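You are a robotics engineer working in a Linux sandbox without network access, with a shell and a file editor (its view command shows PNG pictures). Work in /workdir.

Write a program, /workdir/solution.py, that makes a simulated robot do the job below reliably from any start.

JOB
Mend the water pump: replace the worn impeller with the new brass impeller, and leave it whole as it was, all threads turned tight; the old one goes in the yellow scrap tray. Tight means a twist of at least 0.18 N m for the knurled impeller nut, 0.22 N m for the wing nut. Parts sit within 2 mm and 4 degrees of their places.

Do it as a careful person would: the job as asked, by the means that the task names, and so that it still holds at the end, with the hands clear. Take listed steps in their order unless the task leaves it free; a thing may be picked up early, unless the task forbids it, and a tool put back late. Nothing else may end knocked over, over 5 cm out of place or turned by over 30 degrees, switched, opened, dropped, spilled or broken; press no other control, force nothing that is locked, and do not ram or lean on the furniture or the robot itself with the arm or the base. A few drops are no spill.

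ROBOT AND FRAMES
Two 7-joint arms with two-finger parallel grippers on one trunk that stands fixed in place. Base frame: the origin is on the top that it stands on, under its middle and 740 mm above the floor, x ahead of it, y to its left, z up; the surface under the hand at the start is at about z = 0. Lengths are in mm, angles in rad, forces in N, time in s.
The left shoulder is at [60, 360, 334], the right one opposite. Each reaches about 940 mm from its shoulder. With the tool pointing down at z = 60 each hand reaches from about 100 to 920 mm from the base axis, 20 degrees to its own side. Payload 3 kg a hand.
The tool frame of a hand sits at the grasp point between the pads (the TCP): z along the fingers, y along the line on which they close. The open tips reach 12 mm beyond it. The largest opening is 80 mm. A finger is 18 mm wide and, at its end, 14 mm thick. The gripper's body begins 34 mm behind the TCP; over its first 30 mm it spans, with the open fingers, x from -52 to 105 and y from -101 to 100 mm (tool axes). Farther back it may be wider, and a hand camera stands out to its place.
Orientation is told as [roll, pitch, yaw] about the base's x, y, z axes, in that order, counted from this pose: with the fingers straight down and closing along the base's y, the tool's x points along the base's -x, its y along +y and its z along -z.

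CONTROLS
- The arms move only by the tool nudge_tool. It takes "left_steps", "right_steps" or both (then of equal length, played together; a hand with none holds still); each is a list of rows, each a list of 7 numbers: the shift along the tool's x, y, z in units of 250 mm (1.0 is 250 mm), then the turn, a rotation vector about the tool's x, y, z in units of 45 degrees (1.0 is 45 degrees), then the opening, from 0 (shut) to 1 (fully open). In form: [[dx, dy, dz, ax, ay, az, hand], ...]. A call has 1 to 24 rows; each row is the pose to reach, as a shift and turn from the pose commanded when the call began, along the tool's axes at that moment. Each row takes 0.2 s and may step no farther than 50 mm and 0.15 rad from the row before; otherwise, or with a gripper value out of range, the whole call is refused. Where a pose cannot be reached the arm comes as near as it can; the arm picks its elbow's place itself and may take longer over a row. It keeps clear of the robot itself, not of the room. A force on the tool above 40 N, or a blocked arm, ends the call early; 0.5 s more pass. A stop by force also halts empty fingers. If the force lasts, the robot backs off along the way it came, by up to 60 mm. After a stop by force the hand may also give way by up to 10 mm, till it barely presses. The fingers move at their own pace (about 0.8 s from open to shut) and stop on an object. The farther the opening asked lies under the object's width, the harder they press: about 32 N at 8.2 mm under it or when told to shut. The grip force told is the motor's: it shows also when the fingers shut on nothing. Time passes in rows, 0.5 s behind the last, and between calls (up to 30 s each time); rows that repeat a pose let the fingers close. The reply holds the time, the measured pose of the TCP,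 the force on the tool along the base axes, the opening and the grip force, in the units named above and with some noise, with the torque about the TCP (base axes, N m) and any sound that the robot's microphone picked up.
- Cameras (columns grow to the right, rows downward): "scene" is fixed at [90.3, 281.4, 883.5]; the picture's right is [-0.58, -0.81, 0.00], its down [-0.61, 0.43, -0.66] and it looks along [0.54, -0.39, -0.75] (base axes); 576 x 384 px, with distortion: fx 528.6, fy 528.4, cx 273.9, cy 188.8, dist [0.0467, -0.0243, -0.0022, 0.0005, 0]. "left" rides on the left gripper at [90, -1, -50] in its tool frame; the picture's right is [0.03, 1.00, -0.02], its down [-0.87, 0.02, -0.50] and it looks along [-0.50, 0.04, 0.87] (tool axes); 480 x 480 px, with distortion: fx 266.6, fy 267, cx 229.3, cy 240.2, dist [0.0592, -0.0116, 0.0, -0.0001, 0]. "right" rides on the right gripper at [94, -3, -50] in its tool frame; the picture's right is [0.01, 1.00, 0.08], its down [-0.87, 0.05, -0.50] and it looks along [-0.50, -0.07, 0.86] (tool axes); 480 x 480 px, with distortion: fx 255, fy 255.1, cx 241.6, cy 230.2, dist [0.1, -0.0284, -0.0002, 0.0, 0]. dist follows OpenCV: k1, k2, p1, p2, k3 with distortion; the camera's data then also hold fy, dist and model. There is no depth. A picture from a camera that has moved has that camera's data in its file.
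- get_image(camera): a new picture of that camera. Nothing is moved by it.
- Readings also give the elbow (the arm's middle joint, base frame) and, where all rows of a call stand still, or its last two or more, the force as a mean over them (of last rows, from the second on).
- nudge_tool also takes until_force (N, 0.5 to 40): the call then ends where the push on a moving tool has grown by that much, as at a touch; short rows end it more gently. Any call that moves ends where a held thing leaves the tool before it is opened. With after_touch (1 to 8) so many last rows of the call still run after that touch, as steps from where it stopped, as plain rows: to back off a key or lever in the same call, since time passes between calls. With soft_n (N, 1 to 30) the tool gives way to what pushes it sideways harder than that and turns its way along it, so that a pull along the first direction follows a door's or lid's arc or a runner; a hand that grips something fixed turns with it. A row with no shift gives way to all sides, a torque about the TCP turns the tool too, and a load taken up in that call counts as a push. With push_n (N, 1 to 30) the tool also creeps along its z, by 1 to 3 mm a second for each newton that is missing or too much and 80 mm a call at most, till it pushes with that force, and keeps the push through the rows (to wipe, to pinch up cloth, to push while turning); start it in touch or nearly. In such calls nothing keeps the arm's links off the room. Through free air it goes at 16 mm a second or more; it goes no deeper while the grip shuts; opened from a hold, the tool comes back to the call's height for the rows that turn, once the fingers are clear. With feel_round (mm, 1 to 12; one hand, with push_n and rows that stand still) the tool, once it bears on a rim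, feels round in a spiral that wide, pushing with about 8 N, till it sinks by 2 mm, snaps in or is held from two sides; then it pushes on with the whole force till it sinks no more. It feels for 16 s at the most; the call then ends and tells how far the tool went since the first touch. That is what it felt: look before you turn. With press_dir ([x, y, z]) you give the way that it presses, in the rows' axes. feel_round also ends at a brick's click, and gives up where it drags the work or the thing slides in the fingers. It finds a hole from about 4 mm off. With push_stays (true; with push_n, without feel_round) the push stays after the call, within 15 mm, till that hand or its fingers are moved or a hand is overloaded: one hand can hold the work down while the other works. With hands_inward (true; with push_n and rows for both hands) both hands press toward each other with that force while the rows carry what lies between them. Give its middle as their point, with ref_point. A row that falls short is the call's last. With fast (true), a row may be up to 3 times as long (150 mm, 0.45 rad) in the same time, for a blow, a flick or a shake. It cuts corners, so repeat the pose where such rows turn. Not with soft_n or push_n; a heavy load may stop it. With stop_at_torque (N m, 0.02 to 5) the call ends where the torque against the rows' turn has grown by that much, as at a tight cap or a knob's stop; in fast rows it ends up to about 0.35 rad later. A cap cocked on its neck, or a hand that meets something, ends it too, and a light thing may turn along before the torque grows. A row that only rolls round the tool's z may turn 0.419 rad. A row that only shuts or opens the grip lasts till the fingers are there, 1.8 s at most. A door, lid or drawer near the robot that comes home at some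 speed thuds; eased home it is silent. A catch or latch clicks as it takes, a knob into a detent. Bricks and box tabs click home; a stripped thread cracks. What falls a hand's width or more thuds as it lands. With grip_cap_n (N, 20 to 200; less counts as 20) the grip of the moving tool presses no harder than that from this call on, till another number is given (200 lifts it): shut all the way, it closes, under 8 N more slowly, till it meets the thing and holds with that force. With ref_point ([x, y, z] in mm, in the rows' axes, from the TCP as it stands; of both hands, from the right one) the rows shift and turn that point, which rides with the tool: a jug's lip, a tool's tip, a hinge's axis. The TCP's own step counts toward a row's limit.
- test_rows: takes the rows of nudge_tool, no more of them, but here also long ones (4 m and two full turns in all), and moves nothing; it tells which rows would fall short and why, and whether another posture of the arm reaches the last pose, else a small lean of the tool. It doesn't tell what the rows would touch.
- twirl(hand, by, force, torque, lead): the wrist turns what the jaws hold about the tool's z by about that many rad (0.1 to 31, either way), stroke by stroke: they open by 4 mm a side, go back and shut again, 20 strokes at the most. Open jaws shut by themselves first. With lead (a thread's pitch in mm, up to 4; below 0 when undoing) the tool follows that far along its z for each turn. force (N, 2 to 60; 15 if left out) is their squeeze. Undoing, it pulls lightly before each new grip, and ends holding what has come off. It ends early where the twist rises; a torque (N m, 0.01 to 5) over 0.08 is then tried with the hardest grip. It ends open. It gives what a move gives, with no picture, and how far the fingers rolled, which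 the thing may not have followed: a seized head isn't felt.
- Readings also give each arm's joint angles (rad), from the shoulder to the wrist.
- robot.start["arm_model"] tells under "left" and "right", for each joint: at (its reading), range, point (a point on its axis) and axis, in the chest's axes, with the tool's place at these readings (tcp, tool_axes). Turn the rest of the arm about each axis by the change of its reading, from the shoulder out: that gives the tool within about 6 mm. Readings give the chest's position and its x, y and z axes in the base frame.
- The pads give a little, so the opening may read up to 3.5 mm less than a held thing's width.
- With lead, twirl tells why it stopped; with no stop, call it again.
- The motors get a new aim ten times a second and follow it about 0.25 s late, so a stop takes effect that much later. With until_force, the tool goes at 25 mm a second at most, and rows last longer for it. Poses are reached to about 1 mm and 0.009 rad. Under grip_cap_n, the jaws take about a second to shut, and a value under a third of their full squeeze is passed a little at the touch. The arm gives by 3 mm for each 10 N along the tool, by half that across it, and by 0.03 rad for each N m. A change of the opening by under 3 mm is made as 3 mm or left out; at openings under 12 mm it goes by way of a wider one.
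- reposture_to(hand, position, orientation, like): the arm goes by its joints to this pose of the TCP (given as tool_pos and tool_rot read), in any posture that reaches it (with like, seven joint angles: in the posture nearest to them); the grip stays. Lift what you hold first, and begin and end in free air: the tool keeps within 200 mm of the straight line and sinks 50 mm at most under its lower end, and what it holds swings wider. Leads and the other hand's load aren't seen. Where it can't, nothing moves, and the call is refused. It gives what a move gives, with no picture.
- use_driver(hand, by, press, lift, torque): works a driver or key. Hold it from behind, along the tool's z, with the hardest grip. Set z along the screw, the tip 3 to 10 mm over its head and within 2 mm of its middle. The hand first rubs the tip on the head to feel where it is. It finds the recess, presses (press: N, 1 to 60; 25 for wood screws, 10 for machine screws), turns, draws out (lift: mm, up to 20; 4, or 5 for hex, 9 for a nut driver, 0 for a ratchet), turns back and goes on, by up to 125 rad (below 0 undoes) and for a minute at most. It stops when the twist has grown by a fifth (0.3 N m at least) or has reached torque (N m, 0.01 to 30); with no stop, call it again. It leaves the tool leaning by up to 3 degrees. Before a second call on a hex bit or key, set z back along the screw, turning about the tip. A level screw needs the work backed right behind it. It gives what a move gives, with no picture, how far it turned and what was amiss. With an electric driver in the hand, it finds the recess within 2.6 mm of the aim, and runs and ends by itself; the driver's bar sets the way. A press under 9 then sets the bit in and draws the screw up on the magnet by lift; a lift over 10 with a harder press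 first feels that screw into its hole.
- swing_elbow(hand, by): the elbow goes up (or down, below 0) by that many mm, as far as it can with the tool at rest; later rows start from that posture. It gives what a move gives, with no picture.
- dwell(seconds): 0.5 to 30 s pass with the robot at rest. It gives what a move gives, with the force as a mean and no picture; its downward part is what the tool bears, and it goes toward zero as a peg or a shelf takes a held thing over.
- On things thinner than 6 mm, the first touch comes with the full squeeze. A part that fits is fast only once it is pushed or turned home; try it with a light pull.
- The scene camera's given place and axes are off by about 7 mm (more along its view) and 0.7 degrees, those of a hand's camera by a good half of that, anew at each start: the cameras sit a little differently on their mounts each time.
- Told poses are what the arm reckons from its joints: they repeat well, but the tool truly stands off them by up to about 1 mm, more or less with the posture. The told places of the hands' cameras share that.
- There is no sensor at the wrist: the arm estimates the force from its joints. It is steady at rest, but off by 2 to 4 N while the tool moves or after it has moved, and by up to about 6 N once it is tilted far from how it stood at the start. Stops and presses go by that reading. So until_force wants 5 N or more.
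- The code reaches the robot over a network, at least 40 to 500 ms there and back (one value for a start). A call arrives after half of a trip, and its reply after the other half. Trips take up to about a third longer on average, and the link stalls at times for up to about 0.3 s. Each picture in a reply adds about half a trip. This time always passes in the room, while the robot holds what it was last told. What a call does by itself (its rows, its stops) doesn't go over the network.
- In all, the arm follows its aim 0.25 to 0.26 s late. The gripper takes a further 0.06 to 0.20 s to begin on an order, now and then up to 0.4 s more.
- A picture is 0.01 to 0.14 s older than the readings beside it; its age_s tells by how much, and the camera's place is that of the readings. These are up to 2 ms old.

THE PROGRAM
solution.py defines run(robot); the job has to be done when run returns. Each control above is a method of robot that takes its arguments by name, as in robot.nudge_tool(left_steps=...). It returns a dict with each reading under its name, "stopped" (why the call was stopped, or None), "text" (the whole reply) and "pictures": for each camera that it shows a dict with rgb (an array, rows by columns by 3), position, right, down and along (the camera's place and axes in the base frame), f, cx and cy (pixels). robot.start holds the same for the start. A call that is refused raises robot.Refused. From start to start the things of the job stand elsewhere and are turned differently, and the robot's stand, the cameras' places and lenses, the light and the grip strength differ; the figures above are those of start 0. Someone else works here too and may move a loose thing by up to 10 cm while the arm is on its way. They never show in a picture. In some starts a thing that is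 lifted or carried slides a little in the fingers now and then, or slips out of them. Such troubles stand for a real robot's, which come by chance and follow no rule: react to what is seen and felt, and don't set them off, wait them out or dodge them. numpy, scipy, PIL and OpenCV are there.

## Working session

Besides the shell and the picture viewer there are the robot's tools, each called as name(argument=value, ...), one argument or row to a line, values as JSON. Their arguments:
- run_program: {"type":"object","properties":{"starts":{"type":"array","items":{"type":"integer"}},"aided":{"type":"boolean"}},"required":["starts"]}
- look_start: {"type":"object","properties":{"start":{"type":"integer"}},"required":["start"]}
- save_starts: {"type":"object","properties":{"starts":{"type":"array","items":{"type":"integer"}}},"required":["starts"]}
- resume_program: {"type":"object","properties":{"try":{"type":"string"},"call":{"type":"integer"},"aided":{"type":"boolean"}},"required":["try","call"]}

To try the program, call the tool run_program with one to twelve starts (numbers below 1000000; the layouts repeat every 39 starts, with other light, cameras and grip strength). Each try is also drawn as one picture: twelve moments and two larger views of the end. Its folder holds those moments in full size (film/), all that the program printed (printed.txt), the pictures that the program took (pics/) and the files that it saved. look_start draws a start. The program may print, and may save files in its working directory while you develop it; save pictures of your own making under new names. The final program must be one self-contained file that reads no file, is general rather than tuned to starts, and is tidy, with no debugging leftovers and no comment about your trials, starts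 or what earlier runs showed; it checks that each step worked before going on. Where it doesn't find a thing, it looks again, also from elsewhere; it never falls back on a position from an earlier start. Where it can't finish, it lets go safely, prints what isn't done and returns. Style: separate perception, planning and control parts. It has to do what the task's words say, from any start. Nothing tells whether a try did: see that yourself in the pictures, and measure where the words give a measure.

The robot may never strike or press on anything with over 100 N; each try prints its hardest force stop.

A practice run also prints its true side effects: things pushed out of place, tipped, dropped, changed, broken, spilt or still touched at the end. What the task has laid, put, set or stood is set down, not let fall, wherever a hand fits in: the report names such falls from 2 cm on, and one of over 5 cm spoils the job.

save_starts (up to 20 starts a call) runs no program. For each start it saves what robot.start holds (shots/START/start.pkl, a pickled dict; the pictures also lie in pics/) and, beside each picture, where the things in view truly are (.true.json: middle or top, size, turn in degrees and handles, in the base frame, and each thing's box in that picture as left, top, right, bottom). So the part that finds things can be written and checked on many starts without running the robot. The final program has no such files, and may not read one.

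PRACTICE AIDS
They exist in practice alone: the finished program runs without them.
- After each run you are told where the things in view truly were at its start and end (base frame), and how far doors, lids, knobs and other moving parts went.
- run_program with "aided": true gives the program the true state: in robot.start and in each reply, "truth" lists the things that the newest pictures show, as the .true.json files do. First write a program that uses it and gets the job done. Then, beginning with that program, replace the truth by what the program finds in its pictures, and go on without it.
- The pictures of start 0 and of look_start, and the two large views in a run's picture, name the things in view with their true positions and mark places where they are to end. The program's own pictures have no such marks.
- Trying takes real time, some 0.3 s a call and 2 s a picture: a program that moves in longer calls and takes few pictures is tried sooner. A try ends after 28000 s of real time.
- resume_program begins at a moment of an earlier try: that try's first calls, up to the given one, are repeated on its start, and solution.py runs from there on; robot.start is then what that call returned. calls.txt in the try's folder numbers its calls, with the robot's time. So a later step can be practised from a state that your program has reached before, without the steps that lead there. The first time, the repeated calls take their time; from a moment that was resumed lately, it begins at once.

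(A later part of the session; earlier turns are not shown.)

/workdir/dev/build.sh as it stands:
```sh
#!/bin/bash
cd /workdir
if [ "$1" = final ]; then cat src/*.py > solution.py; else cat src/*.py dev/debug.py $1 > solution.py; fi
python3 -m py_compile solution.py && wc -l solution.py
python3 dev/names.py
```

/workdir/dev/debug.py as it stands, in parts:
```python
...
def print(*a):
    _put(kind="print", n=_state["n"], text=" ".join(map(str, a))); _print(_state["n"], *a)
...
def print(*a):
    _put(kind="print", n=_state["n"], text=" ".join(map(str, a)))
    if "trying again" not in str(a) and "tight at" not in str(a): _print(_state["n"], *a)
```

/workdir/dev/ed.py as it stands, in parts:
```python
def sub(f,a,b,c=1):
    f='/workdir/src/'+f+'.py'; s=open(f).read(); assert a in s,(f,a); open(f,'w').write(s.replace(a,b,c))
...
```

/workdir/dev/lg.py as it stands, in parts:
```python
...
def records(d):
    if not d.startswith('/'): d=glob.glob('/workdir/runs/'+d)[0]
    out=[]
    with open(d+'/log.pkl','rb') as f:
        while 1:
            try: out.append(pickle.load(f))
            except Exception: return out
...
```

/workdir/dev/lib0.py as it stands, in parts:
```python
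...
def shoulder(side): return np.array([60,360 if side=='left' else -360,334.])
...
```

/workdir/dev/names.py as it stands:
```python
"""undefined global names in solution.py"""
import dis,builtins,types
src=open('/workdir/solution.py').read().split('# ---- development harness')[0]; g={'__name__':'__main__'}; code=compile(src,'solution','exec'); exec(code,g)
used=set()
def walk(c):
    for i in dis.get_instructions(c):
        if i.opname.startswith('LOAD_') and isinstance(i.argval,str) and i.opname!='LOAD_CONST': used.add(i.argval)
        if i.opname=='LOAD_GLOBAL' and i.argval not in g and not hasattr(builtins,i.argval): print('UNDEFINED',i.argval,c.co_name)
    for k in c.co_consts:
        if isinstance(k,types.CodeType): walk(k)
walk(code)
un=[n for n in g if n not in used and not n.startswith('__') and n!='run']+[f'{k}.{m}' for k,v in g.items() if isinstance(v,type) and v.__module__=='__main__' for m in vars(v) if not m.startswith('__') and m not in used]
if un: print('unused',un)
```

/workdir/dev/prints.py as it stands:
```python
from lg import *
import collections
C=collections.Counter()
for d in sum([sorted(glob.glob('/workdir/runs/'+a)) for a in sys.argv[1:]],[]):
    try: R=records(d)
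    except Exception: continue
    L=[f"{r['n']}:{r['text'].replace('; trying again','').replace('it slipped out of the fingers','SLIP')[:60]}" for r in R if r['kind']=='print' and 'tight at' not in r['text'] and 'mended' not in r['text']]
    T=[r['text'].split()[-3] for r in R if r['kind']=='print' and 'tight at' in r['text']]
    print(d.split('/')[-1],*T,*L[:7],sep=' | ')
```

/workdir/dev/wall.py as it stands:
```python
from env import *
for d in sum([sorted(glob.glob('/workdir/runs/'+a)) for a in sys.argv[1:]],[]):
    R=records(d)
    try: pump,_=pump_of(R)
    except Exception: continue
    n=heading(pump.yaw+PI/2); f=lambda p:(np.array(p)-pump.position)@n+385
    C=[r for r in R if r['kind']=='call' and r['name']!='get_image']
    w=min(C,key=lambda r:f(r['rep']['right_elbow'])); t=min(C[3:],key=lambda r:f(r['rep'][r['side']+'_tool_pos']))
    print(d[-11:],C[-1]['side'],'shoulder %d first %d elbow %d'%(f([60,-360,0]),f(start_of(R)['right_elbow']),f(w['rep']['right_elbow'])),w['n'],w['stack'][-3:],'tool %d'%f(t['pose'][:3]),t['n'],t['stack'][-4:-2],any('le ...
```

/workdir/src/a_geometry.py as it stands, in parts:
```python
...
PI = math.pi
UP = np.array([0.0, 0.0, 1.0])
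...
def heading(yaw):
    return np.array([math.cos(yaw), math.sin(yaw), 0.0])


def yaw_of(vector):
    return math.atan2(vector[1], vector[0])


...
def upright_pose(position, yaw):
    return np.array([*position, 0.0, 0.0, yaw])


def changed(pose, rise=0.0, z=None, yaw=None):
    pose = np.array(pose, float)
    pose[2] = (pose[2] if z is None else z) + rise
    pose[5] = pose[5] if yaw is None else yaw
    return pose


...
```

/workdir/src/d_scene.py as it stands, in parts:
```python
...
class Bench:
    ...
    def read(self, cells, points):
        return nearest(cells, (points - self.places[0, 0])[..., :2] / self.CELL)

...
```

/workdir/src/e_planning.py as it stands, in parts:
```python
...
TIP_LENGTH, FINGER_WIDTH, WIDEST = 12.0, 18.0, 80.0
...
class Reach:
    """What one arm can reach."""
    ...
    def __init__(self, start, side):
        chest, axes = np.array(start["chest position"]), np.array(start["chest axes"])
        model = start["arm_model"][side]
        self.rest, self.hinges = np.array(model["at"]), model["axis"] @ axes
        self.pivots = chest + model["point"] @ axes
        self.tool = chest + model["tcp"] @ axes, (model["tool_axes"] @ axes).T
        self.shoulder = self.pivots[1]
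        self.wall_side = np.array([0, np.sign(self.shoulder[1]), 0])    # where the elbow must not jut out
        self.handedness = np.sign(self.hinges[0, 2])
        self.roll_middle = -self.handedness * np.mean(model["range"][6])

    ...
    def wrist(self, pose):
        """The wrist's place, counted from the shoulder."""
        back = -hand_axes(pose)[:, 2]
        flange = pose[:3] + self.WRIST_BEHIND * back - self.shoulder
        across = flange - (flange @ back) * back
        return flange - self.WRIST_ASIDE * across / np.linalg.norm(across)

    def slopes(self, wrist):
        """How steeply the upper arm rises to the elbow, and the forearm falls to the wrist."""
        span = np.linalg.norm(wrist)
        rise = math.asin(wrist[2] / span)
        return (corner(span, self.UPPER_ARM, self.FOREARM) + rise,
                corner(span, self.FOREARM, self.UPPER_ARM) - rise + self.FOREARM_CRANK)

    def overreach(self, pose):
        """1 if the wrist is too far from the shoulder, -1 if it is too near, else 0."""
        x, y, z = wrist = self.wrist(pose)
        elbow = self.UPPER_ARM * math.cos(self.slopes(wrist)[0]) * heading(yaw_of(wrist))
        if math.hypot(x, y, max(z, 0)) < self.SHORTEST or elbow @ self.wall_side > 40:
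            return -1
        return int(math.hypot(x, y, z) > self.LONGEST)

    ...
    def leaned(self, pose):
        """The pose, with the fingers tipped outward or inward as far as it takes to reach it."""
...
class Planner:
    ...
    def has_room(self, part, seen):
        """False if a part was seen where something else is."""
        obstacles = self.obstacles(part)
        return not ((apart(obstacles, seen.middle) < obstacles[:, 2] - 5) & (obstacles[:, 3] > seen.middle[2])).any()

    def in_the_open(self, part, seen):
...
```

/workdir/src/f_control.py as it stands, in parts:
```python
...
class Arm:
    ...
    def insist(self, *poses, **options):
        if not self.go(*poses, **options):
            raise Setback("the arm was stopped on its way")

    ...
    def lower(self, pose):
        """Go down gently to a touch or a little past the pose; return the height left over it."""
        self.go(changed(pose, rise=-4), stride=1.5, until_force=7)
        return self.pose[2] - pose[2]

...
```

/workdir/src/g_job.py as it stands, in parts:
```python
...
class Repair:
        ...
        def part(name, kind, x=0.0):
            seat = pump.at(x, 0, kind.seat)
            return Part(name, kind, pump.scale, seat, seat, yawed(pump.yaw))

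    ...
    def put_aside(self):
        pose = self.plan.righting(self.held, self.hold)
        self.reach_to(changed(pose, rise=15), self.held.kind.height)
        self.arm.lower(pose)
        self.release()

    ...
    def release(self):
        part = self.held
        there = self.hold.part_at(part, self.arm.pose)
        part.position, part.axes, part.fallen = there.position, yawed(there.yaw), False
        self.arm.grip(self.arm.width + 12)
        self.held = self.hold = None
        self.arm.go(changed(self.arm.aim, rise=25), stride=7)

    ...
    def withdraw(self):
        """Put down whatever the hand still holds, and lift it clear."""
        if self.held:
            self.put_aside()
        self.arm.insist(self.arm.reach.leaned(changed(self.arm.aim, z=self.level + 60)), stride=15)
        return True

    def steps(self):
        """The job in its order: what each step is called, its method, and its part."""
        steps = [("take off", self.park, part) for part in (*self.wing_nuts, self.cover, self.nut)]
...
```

```bash
cd /workdir/dev; python3 lg.py 039_start31 20 36 | cut -c1-260; python3 lg.py 039_start26 print | head -20; python3 lg.py 039_start32 print | head; cat > t1.py <<'E'
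import sys; sys.path.insert(0,'/workdir/dev')
from lg import *
import glob
exec(''.join(open(f).read() for f in sorted(glob.glob('/workdir/src/*.py'))))
R=records('039_start31'); st=R[0]['rep']
side=[r['side'] for r in R if r['kind']=='call'][-1]; print(side)
re=Reach(st,side)
pm=[r for r in R if r['kind']=='see' and r['name']=='measure_pump'][-1]['result'][0]; print(pm)
re.wall_side=heading(pm['yaw']-PI/2); print(re.wall_side)
p=upright_pose(pm['position']+220*UP,0)
w=re.wrist(p); print(w, re.slopes(w), re.overreach(p), re.leaned(p))
E
python3 t1.py
```

```text
20 PIC pursue/survey/circle/look/look
21 t38 travel/cross/swing_to [728.9 -17.1 267.8] -0.003 -0.003 -0.564 F[ 0. -1.  2.] Mz-0.06 w80.0 g0  
22 PIC pursue/survey/circle/look/look
23 t41 travel/cross/swing_to [721.4  -0.6 242.9] -0.002 0.000 0.907 F[-1. -1.  2.] Mz-0.11 w80.0 g0  
24 PIC pursue/survey/circle/look/look
24 SEE measure_pump [{'position': array([712.3,  -7.5,  -5.2]), 'yaw': np.float64(0.20218448461407373), 'scale': np.float64(1.095554420732591)}, array([-4. ,  3.2, -9.6, -0. , -0. , -0. ])]
24 SEE find_tray {'position': array([ 449.9, -175.8,   -5.2]), 'yaw': np.float64(1.294596348279421), 'side': np.float64(143.69640506352832)}
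24 SEE best_first standing brass impeller 0.63 [510.1  80.1  -5.2] rise -134.1 err [ 1.1 -0.9 -1.9] dyaw 0.9 tilt 0/0
24 SEE best_first standing brass impeller 0.11 [ 697.7 -182.2   -5.2] rise -134.1 err [ 188.7 -263.2   -1.9] dyaw -20.4 tilt 0/0
24 SEE best_first standing brass impeller 0.13 [ 311.8 -218.9   -5.2] rise -134.1 err [-197.2 -299.9   -1.9] dyaw 20.7 tilt 0/0
24 SEE best_first standing brass impeller 0.11 [ 329.2 -300.4   -5.2] rise -134.1 err [-179.8 -381.4   -1.9] dyaw 19.0 tilt 0/0
24 SEE best_first standing brass impeller 0.12 [ 308.5 -203.7   -5.2] rise -134.1 err [-200.5 -284.7   -1.9] dyaw 22.1 tilt 0/0
24 SEE best_first standing brass impeller 0.11 [ 299.6 -147.7   -5.1] rise -134.1 err [-209.4 -228.7   -1.8] dyaw 15.3 tilt 0/0
25 PIC pursue/park/find/see_on_pump/look/look
26 PIC pursue/park/find/see_on_pump/look/look
26 SEE see_on_pump on_seat first wing nut 0.58 [640.1 -21.8 155.1] rise 1.2 err [ 0.1  0.2 -2.9] dyaw -0.2 tilt 0/0
26 PRINT the arm refused a move (it found no way there; nothing moved); trying again
27 t54 pursue/recover/grip [721.4  -0.6 243.1] -0.002 0.000 0.906 F[-0. -1.  2.] Mz-0.1 w80.0 g0  
28 t56 pursue/recover [719.4   0.5 242.4] 0.202 0.037 0.906 F[-0. -2.  1.] Mz-0.09 w80.0 g0  left hand out of reach, approached as far as the arm can: row 3 (row 3: the arm is stretched; short by 3.0 mm and 0.157 rad)
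29 t57 see_on_pump/look/travel [718.    1.4 242.6] 0.211 0.035 0.908 F[-2. -1.  0.] Mz-0.12 w80.0 g0  left hand out of reach, approached as far as the arm can: row 1 (row 1: the arm is stretched; short by 1.0 mm and 0.122 rad)
30 PIC pursue/park/find/see_on_pump/look/look
31 t59 see_on_pump/look/travel [716.6   1.7 242.3] 0.211 0.035 0.906 F[-2. -1.  4.] Mz-0.22 w80.0 g0  left hand out of reach, approached as far as the arm can: row 1 (row 1: the arm is stretched; short by 1.0 mm and 0.122 rad)
32 PIC pursue/park/find/see_on_pump/look/look
32 SEE see_on_pump on_seat first wing nut 0.61 [639.5 -22.5 155.7] rise 1.8 err [-0.5 -0.5 -2.4] dyaw -0.3 tilt 0/0
32 PRINT the arm refused a move (it found no way there; nothing moved); trying again
33 t63 pursue/recover/grip [716.5   1.7 242.3] 0.211 0.035 0.908 F[-2. -1.  4.] Mz-0.22 w80.0 g0  
34 t64 pursue/recover [715.8   2.5 241.9] 0.220 0.033 0.907 F[ 0. -0. -0.] Mz-0.19 w80.0 g0  left hand out of reach, approached as far as the arm can: row 1 (row 1: the arm is stretched; short by 1.0 mm and 0.122 rad)
35 t65 see_on_pump/look/travel [715.9   2.5 241.9] 0.220 0.033 0.907 F[ 0. -0. -0.] Mz-0.2 w80.0 g0  left hand out of reach, approached as far as the arm can: row 1 (row 1: the arm is stretched; short by 0.0 mm and 0.122 rad)
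36 PIC pursue/park/find/see_on_pump/look/look
267 PRINT it slipped out of the fingers; trying again
331 PRINT Giving up, as the cover was not found. Not done: take off the cover, take off the knurled nut, scrap the worn impeller, fit the brass impeller, fit the knurled nut, fit the cover, fit the first wing nut, fit the second wing nut, check on the worn impeller.
82 PRINT the hand cannot put the first wing nut down; trying again
84 PRINT the hand cannot put the first wing nut down; trying again
86 PRINT the hand cannot put the first wing nut down; trying again
88 PRINT the hand cannot put the first wing nut down; trying again
90 PRINT the hand cannot put the first wing nut down; trying again
92 PRINT the hand cannot put the first wing nut down; trying again
94 PRINT the hand cannot put the first wing nut down; trying again
96 PRINT the hand cannot put the first wing nut down; trying again
98 PRINT the hand cannot put the first wing nut down; trying again
100 PRINT the hand cannot put the first wing nut down; trying again
left
{'position': array([712.3,  -7.5,  -5.2]), 'yaw': np.float64(0.20218448461407373), 'scale': np.float64(1.095554420732591)}
[ 0.2 -1.   0. ]
[ 575.6 -324.4   87.6] (0.5569592085088817, 0.4302011418445493) -1 [712.3  -7.5 214.8   0.3   0.5   0. ]
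```

```bash
cd /workdir/dev; python3 lg.py 039_start26 250 332 | grep -v "PIC" | grep -v " scan lying" | cut -c1-330; echo; python3 lg.py 039_start32 70 86 | cut -c1-260
```

```text
250 t549 park/set_down/release [532.1 -46.9  36.8] 0.005 -0.119 2.611 F[-0.  0.  0.] Mz-0.27 w29.3 g0  
251 t552 find/see_on_bench/reach_to [532.  -46.5  68.4] -0.001 -0.124 2.613 F[1. 1. 0.] Mz-0.25 w32.3 g0  
252 t554 find/see_on_bench/grip [532.  -46.4  68.7] -0.001 -0.124 2.613 F[-0.  2.  0.] Mz-0.25 w80.0 g0  
253 SEE see_on_bench standing second wing nut 0.66 [530.6 -45.9  -5. ] rise -165.7 err [-1.4  1.1  0.4] dyaw -0.3 tilt 0/0
254 t557 see_on_pump/look/travel [532.3 -47.4 239.3] -0.001 -0.124 2.613 F[ 0. -0.  1.] Mz-0.2 w80.0 g0  
255 t559 travel/cross/swing_to [732.1 -46.5 239.2] 0.000 -0.003 2.522 F[-0.  0. -0.] Mz-0.18 w80.0 g0  
257 t565 travel/cross/swing_to [732.  -46.1 239.6] -0.002 -0.003 -0.078 F[1. 1. 0.] Mz-0.19 w80.0 g0  
258 t566 look/travel/cross [732.1 -46.2 239.6] -0.002 -0.003 -0.078 F[1. 1. 0.] Mz-0.2 w80.0 g0  
259 SEE see_on_pump on_seat cover 0.61 [731.8 -45.8 150. ] rise 0.2 err [-0.2  0.2  0.4] dyaw -0.4 tilt 0/0
260 t569 reach_to/travel/cross [732.  -46.1 239.6] -0.002 -0.004 0.113 F[ 1.  0. -1.] Mz-0.15 w68.0 g0  
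261 t570 take/reach_to/travel [731.7 -46.  222.7] -0.002 -0.004 0.113 F[2. 1. 2.] Mz0.05 w68.0 g0  
262 t572 park/take/settle [731.7 -46.  202. ] -0.002 -0.002 0.113 F[ 1. -0. -0.] Mz0.02 w68.0 g0  
263 t574 park/take/settle [731.4 -45.8 197.4] -0.002 -0.002 0.113 F[1. 1. 0.] Mz-0.02 w68.0 g0  
264 t575 park/take/settle [732.  -45.8 194.4] 0.000 0.005 0.114 F[ 1. -0.  1.] Mz-0.2 w68.0 g0  
265 t577 take/seize/grip [731.8 -46.  194.4] 0.000 0.005 0.114 F[1. 0. 0.] Mz-0.06 w52.4 g31  
266 t579 park/take/seize [731.9 -46.4 199.4] 0.000 0.007 0.113 F[ 0.  0. -8.] Mz-0.28 w52.4 g31 HELD [-0.3  0.4 18.4] tilt 0 
267 t580 pursue/park/take [732.2 -45.5 222.6] 0.000 0.004 0.113 F[ 1.  1. -1.] Mz-0.33 w28.9 g0 HELD [ 0.1 -0.5 46.6] tilt 0 stopped in row 4 (right hand): the held thing left the tool
267 PRINT it slipped out of the fingers; trying again
268 t582 pursue/recover/grip [732.1 -45.6 222.4] 0.000 0.004 0.113 F[ 0.  1. -0.] Mz-0.31 w0.0 g24 HELD [-0.  -0.4 46.4] tilt 0 
269 t583 pursue/recover/grip [732.  -45.6 222.3] 0.000 0.004 0.113 F[ 0.  1. -0.] Mz-0.31 w12.0 g0  
270 t584 pursue/recover [731.9 -45.4 239.7] 0.000 0.004 0.113 F[ 0. -0. -1.] Mz-0.3 w12.0 g0  
271 t586 scan/look/travel [731.9 -45.4 239.4] 0.000 0.004 0.113 F[ 0. -0. -1.] Mz-0.31 w80.0 g0  
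272 t589 travel/cross/swing_to [715.8 -21.8 269.5] 0.002 -0.002 -0.976 F[0. 0. 0.] Mz-0.21 w80.0 g0  
274 t592 travel/cross/swing_to [706.9 -58.7 269.7] 0.004 -0.002 0.490 F[1. 1. 0.] Mz-0.08 w80.0 g0  
276 t596 travel/cross/swing_to [742.8 -71.7 269.5] 0.002 0.000 1.955 F[-1.  1.  0.] Mz-0.17 w80.0 g0  
278 t600 travel/cross/swing_to [759.6 -37.3 269.3] 0.000 0.000 -2.860 F[-1.  0.  1.] Mz-0.15 w80.0 g0  
280 t635 travel/cross/swing_to [555.4 -82.7 269.2] 0.004 -0.002 -0.948 F[ 1.  0. -0.] Mz-0.11 w80.0 g0  
282 t639 travel/cross/swing_to [ 547.7 -119.4  269.9] 0.000 -0.002 0.515 F[ 0.  1. -1.] Mz-0.2 w80.0 g0  
284 t643 travel/cross/swing_to [ 583.3 -131.7  269.4] 0.001 0.000 1.983 F[1. 1. 1.] Mz-0.13 w80.0 g0  
286 t647 travel/cross/swing_to [599.3 -97.  270. ] -0.002 -0.002 -2.838 F[ 0.  0. -0.] Mz-0.1 w80.0 g0  
288 t678 travel/cross/swing_to [697.2 -56.5 318.5] 0.000 -0.003 -2.958 F[1. 1. 0.] Mz-0.12 w80.0 g0  
290 t683 travel/cross/swing_to [716.5 -39.3 319. ] 0.002 0.000 1.223 F[-1.  0. -0.] Mz-0.17 w80.0 g0  
292 t688 travel/cross/swing_to [721.7 -64.6 318.4] 0.000 -0.004 -0.875 F[-0.  1.  0.] Mz-0.13 w80.0 g0  
293 SEE inspect on_seat cover 0.70 [731.9 -46.  149.4] rise -0.4 err [-0.1 -0.  -0.2] dyaw -0.1 tilt 0/0
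293 SEE inspect lying cover 0.26 [717.8 -46.3 153.4] rise 3.5 err [-7.1 -0.1  2.8] dyaw -6.6 tilt 16/0
294 t693 travel/cross/swing_to [650.7 134.8 268.7] -0.004 0.000 -0.756 F[ 2. -1.  1.] Mz-0.08 w80.0 g0  
296 t697 travel/cross/swing_to [650.5  95.9 269.8] 0.005 0.000 0.714 F[1. 2. 0.] Mz-0.2 w80.0 g0  
298 t700 travel/cross/swing_to [687.9  91.2 269.1] 0.003 -0.002 2.182 F[0. 1. 1.] Mz-0.11 w80.0 g0  
300 t704 travel/cross/swing_to [696.8 127.8 269. ] -0.014 0.075 -2.635 F[ 0.  0. -0.] Mz-0.08 w80.0 g0  
302 t741 travel/cross/swing_to [489.7  72.1 270.1] 0.000 0.003 -0.674 F[ 1.  1. -1.] Mz-0.23 w80.0 g0  
304 t745 travel/cross/swing_to [491.9  34.2 269.7] 0.000 -0.003 0.790 F[1. 1. 1.] Mz-0.17 w80.0 g0  
306 t749 travel/cross/swing_to [530.1  32.9 269.3] 0.000 0.002 2.262 F[-0.  1. -0.] Mz-0.18 w80.0 g0  
308 t752 travel/cross/swing_to [536.   69.9 269.7] 0.002 -0.002 -2.557 F[ 0. -0.  0.] Mz-0.15 w80.0 g0  
310 t784 travel/cross/swing_to [680.8 -34.9 341.8] 0.000 -0.004 -2.917 F[ 1.  2. -1.] Mz-0.08 w80.0 g0  
312 t789 travel/cross/swing_to [700.3 -17.1 341.1] 0.002 -0.002 1.264 F[0. 1. 1.] Mz-0.08 w80.0 g0  
314 t793 travel/cross/swing_to [705.3 -42.5 341.2] 0.002 0.000 -0.835 F[1. 1. 0.] Mz-0.09 w80.0 g0  
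315 SEE inspect on_seat cover 0.70 [732.1 -46.2 149. ] rise -0.9 err [ 0.1 -0.2 -0.6] dyaw -0.2 tilt 0/0
315 SEE inspect lying cover 0.10 [700.8 -35.1 188.7] rise 38.8 err [-24.3  10.7  38.1] dyaw 84.7 tilt 15/0
316 t800 travel/cross/swing_to [370.9 -67.  269.6] 0.003 0.004 -0.728 F[1. 1. 1.] Mz-0.12 w80.0 g0  
318 t804 travel/cross/swing_to [ 371.1 -105.3  269.6] 0.000 -0.005 0.744 F[2. 2. 0.] Mz-0.1 w80.0 g0  
320 t808 travel/cross/swing_to [ 408.9 -108.5  269.6] 0.000 0.002 2.208 F[-0.  1.  1.] Mz-0.16 w80.0 g0  
322 t811 travel/cross/swing_to [416.7 -71.  269.8] 0.002 -0.002 -2.609 F[ 0. -0.  0.] Mz-0.16 w80.0 g0  
324 t824 travel/cross/swing_to [325.4 125.4 269.6] -0.002 -0.005 -0.396 F[ 1.  0. -0.] Mz-0.21 w80.0 g0  
326 t828 travel/cross/swing_to [338.   88.9 269.5] 0.000 0.000 1.072 F[ 1.  0. -0.] Mz-0.1 w80.0 g0  
328 t831 travel/cross/swing_to [375.7  98.5 269.7] -0.002 0.002 2.538 F[1. 1. 1.] Mz-0.1 w80.0 g0  
330 t835 travel/cross/swing_to [370.6 135.7 269.7] 0.000 -0.002 -2.279 F[2. 0. 0.] Mz-0.22 w80.0 g0  
331 PRINT Giving up, as the cover was not found. Not done: take off the cover, take off the knurled nut, scrap the worn impeller, fit the brass impeller, fit the knurled nut, fit the cover, fit the first wing nut, fit the second wing nut, check on the worn impeller.
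332 t841 pursue/withdraw [370.  135.7 300.2] 0.000 -0.002 -2.279 F[-0.  0. -1.] Mz-0.26 w80.0 g0  

70 t145 see_on_pump/look/travel [174.3 -26.2 215.2] -0.002 0.000 1.833 F[1. 0. 0.] Mz-0.08 w32.4 g0  
71 t148 travel/cross/swing_to [174.6 -25.5 214.9] -0.003 0.002 0.723 F[ 1. -0.  0.] Mz-0.07 w32.4 g0  
72 t148 look/travel/cross [174.6 -25.5 214.8] -0.004 0.002 0.724 F[ 1. -0.  0.] Mz-0.09 w32.4 g0  
73 PIC pursue/park/find/see_on_pump/look/look
74 t153 travel/cross/swing_to [174.5 -25.4 214.5] 0.002 0.000 -2.956 F[ 0. -1. -0.] Mz-0.09 w32.4 g0  
75 t154 look/travel/cross [174.5 -25.4 214.5] 0.002 0.000 -2.958 F[ 0. -1. -0.] Mz-0.12 w32.4 g0  
76 PIC pursue/park/find/see_on_pump/look/look
76 SEE see_on_pump on_seat first wing nut 0.57 [174.5 -25.2 144.9] rise 7.1 err [-0.5 -0.2  0.1] dyaw 0.6 tilt 0/0
77 t159 travel/cross/swing_to [174.6 -25.5 214.6] 0.002 -0.002 1.299 F[ 3. -2. -0.] Mz0.06 w32.4 g0  
78 t160 reach_to/travel/cross [175.1 -21.7 214.4] -0.003 -0.021 1.299 F[ 2. -2. -0.] Mz-0.03 w26.4 g0  
79 t162 bring_out/reach_to/travel [175.3 -22.1 186.6] -0.003 -0.021 1.299 F[0. 0. 1.] Mz-0.07 w26.4 g0  
80 t167 park/bring_out/lower [175.3 -21.9 153. ] -0.002 -0.021 1.300 F[1. 0. 0.] Mz0.06 w26.4 g0  
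81 t168 bring_out/seize/grip [174.8 -22.1 152.8] 0.003 -0.027 1.300 F[-2.  0.  0.] Mz0.01 w15.6 g33  
82 t170 park/bring_out/seize [175.3 -21.8 161.5] 0.003 -0.027 1.300 F[ 2. -1. -1.] Mz-0.04 w15.6 g33 HELD [ 3.1 -0.6 -2.6] tilt 0 
82 PRINT the hand cannot put the first wing nut down; trying again
83 t172 pursue/recover/grip [175.3 -21.8 161.4] 0.003 -0.027 1.300 F[ 2. -1. -1.] Mz-0.03 w15.6 g33 HELD [ 3.1 -0.6 -2.7] tilt 0 
84 t173 pursue/recover [175.1 -22.4 215.1] 0.003 -0.027 1.299 F[ 1. -0. -2.] Mz-0.1 w15.6 g33 HELD [ 3.4 -0.9 -2. ] tilt 0 
84 PRINT the hand cannot put the first wing nut down; trying again
85 t175 pursue/recover/grip [175.1 -22.4 214.8] 0.003 -0.027 1.299 F[ 1. -0. -2.] Mz-0.11 w15.6 g33 HELD [ 3.4 -0.9 -2.3] tilt 0 
86 t176 pursue/recover [175.1 -22.4 214.8] 0.003 -0.027 1.299 F[ 1. -0. -2.] Mz-0.1 w15.6 g33 HELD [ 3.4 -0.9 -2.3] tilt 0 
86 PRINT the hand cannot put the first wing nut down; trying again
```

View /workdir/runs/039_start32/film.png

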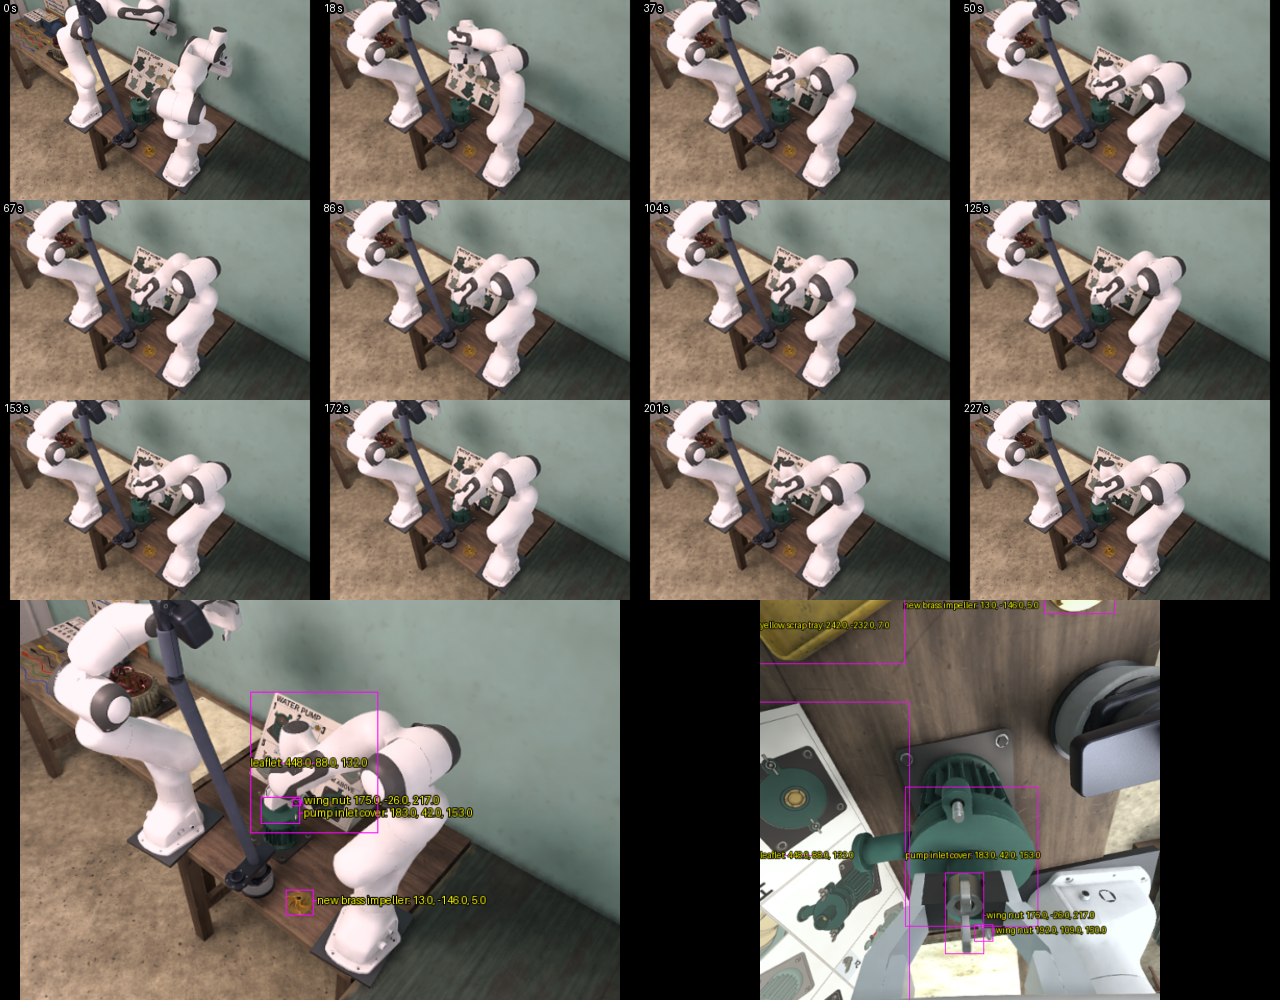

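```bash
cd /workdir/dev; cat ed.py; cat > e1.py <<'E'
from ed import *
sub('e_planning','''        elbow = self.UPPER_ARM * math.cos(self.slopes(wrist)[0]) * heading(yaw_of(wrist))
        if math.hypot(x, y, max(z, 0)) < self.SHORTEST or elbow @ self.wall_side > 40:''','''        jut = self.UPPER_ARM * min(math.cos(self.slopes(wrist)[0]), 0) * heading(yaw_of(wrist))
        if math.hypot(x, y, max(z, 0)) < self.SHORTEST or jut @ self.wall_side > 40:''')
sub('e_planning','''        self.wall_side = np.array([0, np.sign(self.shoulder[1]), 0])    # where the elbow must not jut out''',
'''        self.wall_side = np.array([0, np.sign(self.shoulder[1]), 0])    # the elbow must not back that way''')
sub('e_planning','''        """False if a part was seen where something else is."""
''','''        """False if a part was seen where something else is."""
        if not part.kind.thread and seen.rise > -4:
            return True
''')
sub('g_job','''        if self.held:
            self.put_aside()
        self.arm.insist(''','''        if self.held:
            with suppress(Setback, GiveUp):
                self.put_aside()
        if self.held:
            self.arm.lower(changed(self.arm.aim, z=self.plan.bench.z + TIP_LENGTH))
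            self.release()
        self.arm.insist(''')
E
python3 e1.py; ./build.sh; python3 t1.py; python3 prints.py '039*' | cut -c1-400
```

```text
def sub(f,a,b,c=1):
    f='/workdir/src/'+f+'.py'; s=open(f).read(); assert a in s,(f,a); open(f,'w').write(s.replace(a,b,c))
def between(f,a,b,new):
    f='/workdir/src/'+f+'.py'; s=open(f).read(); i=s.index(a); j=s.index(b,i+1) if b else len(s); open(f,'w').write(s[:i]+new+s[j:])
1867 solution.py
left
{'position': array([712.3,  -7.5,  -5.2]), 'yaw': np.float64(0.20218448461407373), 'scale': np.float64(1.095554420732591)}
[ 0.2 -1.   0. ]
[ 575.6 -324.4   87.6] (0.5569592085088817, 0.4302011418445493) 0 [712.3  -7.5 214.8   0.    0.    0. ]
039_start12 | 0.46 | 0.86 | 0.84 | 70:the arm was stopped on its way
039_start16 | 0.32 | 0.72 | 0.89
039_start19 | 0.57 | 0.82 | 0.70
039_start20 | 0.41 | 0.77 | 0.82
039_start22 | 0.28 | 0.71 | 0.68 | 589:SLIP
039_start23 | 26:the arm refused a move (it found no way there; nothing moved | 32:the arm refused a move (it found no way there; nothing moved | 38:the arm refused a move (it found no way there; nothing moved | 44:the arm refused a move (it found no way there; nothing moved | 50:the arm refused a move (it found no way there; nothing moved | 56:the arm refused a move (it found no way there; nothin
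039_start24 | 0.48 | 0.84 | 1.03 | 435:SLIP
039_start26 | 267:SLIP | 331:Giving up, as the cover was not found. Not done: take off th
039_start27 | 26:the arm refused a move (it found no way there; nothing moved | 32:the arm refused a move (it found no way there; nothing moved | 38:the arm refused a move (it found no way there; nothing moved | 44:the arm refused a move (it found no way there; nothing moved | 50:the arm refused a move (it found no way there; nothing moved | 56:the arm refused a move (it found no way there; nothin
039_start28 | 26:the arm refused a move (it found no way there; nothing moved | 32:the arm refused a move (it found no way there; nothing moved | 38:the arm refused a move (it found no way there; nothing moved | 44:the arm refused a move (it found no way there; nothing moved | 50:the arm refused a move (it found no way there; nothing moved | 56:the arm refused a move (it found no way there; nothin
039_start31 | 26:the arm refused a move (it found no way there; nothing moved | 32:the arm refused a move (it found no way there; nothing moved | 38:the arm refused a move (it found no way there; nothing moved | 44:the arm refused a move (it found no way there; nothing moved | 50:the arm refused a move (it found no way there; nothing moved | 56:the arm refused a move (it found no way there; nothin
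039_start32 | 82:the hand cannot put the first wing nut down | 84:the hand cannot put the first wing nut down | 86:the hand cannot put the first wing nut down | 88:the hand cannot put the first wing nut down | 90:the hand cannot put the first wing nut down | 92:the hand cannot put the first wing nut down | 94:the hand cannot put the first wing nut down
```

```bash
cd /workdir/dev; python3 lg.py 039_start12 64 74 | cut -c1-330; python3 wall.py '039*'
```

```text
64 t141 park/unscrew/spin [ 547.8 -282.9  187.7] 0.000 0.007 2.573 F[-0. -0. -1.] Mz0.14 w20.4 g0 nut [547.0, -283.0, 160.0] y-64.0 t0 
65 t142 spin/engage/travel [ 547.1 -283.1  220.9] 0.000 0.007 2.573 F[ 1.  0. -1.] Mz-0.02 w20.4 g0 nut [547.0, -283.0, 160.0] y-64.0 t0 
66 t147 travel/cross/swing_to [ 547.5 -283.6  221.2] 0.002 -0.004 -0.832 F[ 1. -0.  1.] Mz0.12 w20.4 g0 nut [546.0, -283.0, 160.0] y-93.0 t0 
67 t149 spin/engage/travel [ 547.1 -283.   193.8] 0.002 -0.003 -0.831 F[-0. -1.  2.] Mz0.09 w20.4 g0 nut [546.0, -283.0, 160.0] y-93.0 t0 
68 t150 spin/engage/settle [ 547.5 -283.6  183.8] 0.002 -0.003 -0.831 F[ 1. -1.  2.] Mz0.06 w20.4 g0 nut [546.0, -283.0, 160.0] y-93.0 t0 
69 t151 spin/engage/settle [ 547.7 -283.7  182.1] 0.002 -0.005 -0.831 F[-1. -0.  6.] Mz0.03 w20.7 g1 nut [546.0, -283.0, 160.0] y-93.0 t0 
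70 t152 spin/engage/settle [ 548.  -283.6  182.1] -0.005 0.005 -0.831 F[ 0. -0.  2.] Mz-0.06 w20.4 g0 nut [546.0, -283.0, 160.0] y-92.0 t0 stopped in row 2 (right hand): TOUCH
70 PRINT the arm was stopped on its way; trying again
71 t153 pursue/recover/grip [ 547.9 -283.7  182. ] -0.005 0.005 -0.831 F[ 0. -0.  1.] Mz0.01 w32.6 g0  
72 t155 pursue/recover [ 547.3 -283.8  220.4] -0.005 0.005 -0.831 F[1. 0. 1.] Mz0.04 w32.6 g0  
73 t156 travel/cross/swing_to [ 547.4 -283.4  220.8] -0.005 0.007 -0.359 F[ 0. -0.  0.] Mz-0.08 w32.6 g0  
74 t157 look/travel/cross [ 547.4 -283.6  220.8] 0.000 0.000 -0.363 F[ 0. -0.  0.] Mz-0.13 w32.6 g0  
039_start12 right shoulder 243 first 251 elbow 182 63 ['park', 'unscrew', 'spin'] tool 301 621 ['pursue', 'fit'] False
039_start16 right shoulder 141 first 137 elbow 95 9 ['travel', 'cross', 'swing_to'] tool 413 9 ['look', 'travel'] False
039_start19 right shoulder 218 first 223 elbow 165 471 ['see_on_bench', 'reach_to', 'travel'] tool 421 9 ['look', 'travel'] False
039_start20 right shoulder 271 first 271 elbow 220 58 ['park', 'unscrew', 'spin'] tool 309 206 ['set_down', 'carry'] False
039_start22 right shoulder 166 first 165 elbow 147 225 ['park', 'unscrew', 'spin'] tool 178 350 ['look', 'travel'] False
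039_start23 left shoulder 227 first 243 elbow 193 1 ['choose_arm', 'fold_away', 'swing_to'] tool 386 5 ['look', 'travel'] False
039_start24 right shoulder 258 first 248 elbow 213 60 ['park', 'unscrew', 'spin'] tool 315 503 ['set_down', 'carry'] False
039_start26 right shoulder 151 first 157 elbow 133 318 ['travel', 'cross', 'swing_to'] tool 333 284 ['look', 'travel'] False
039_start27 left shoulder 203 first 215 elbow 182 13 ['travel', 'cross', 'swing_to'] tool 382 5 ['look', 'travel'] False
039_start28 left shoulder 212 first 221 elbow 183 2 ['travel', 'cross', 'swing_to'] tool 387 5 ['look', 'travel'] False
039_start31 left shoulder 170 first 173 elbow 181 2 ['travel', 'cross', 'swing_to'] tool 391 5 ['look', 'travel'] False
039_start32 right shoulder 456 first 617 elbow 410 41 ['park', 'unscrew', 'spin'] tool 323 18 ['look', 'travel'] False
```

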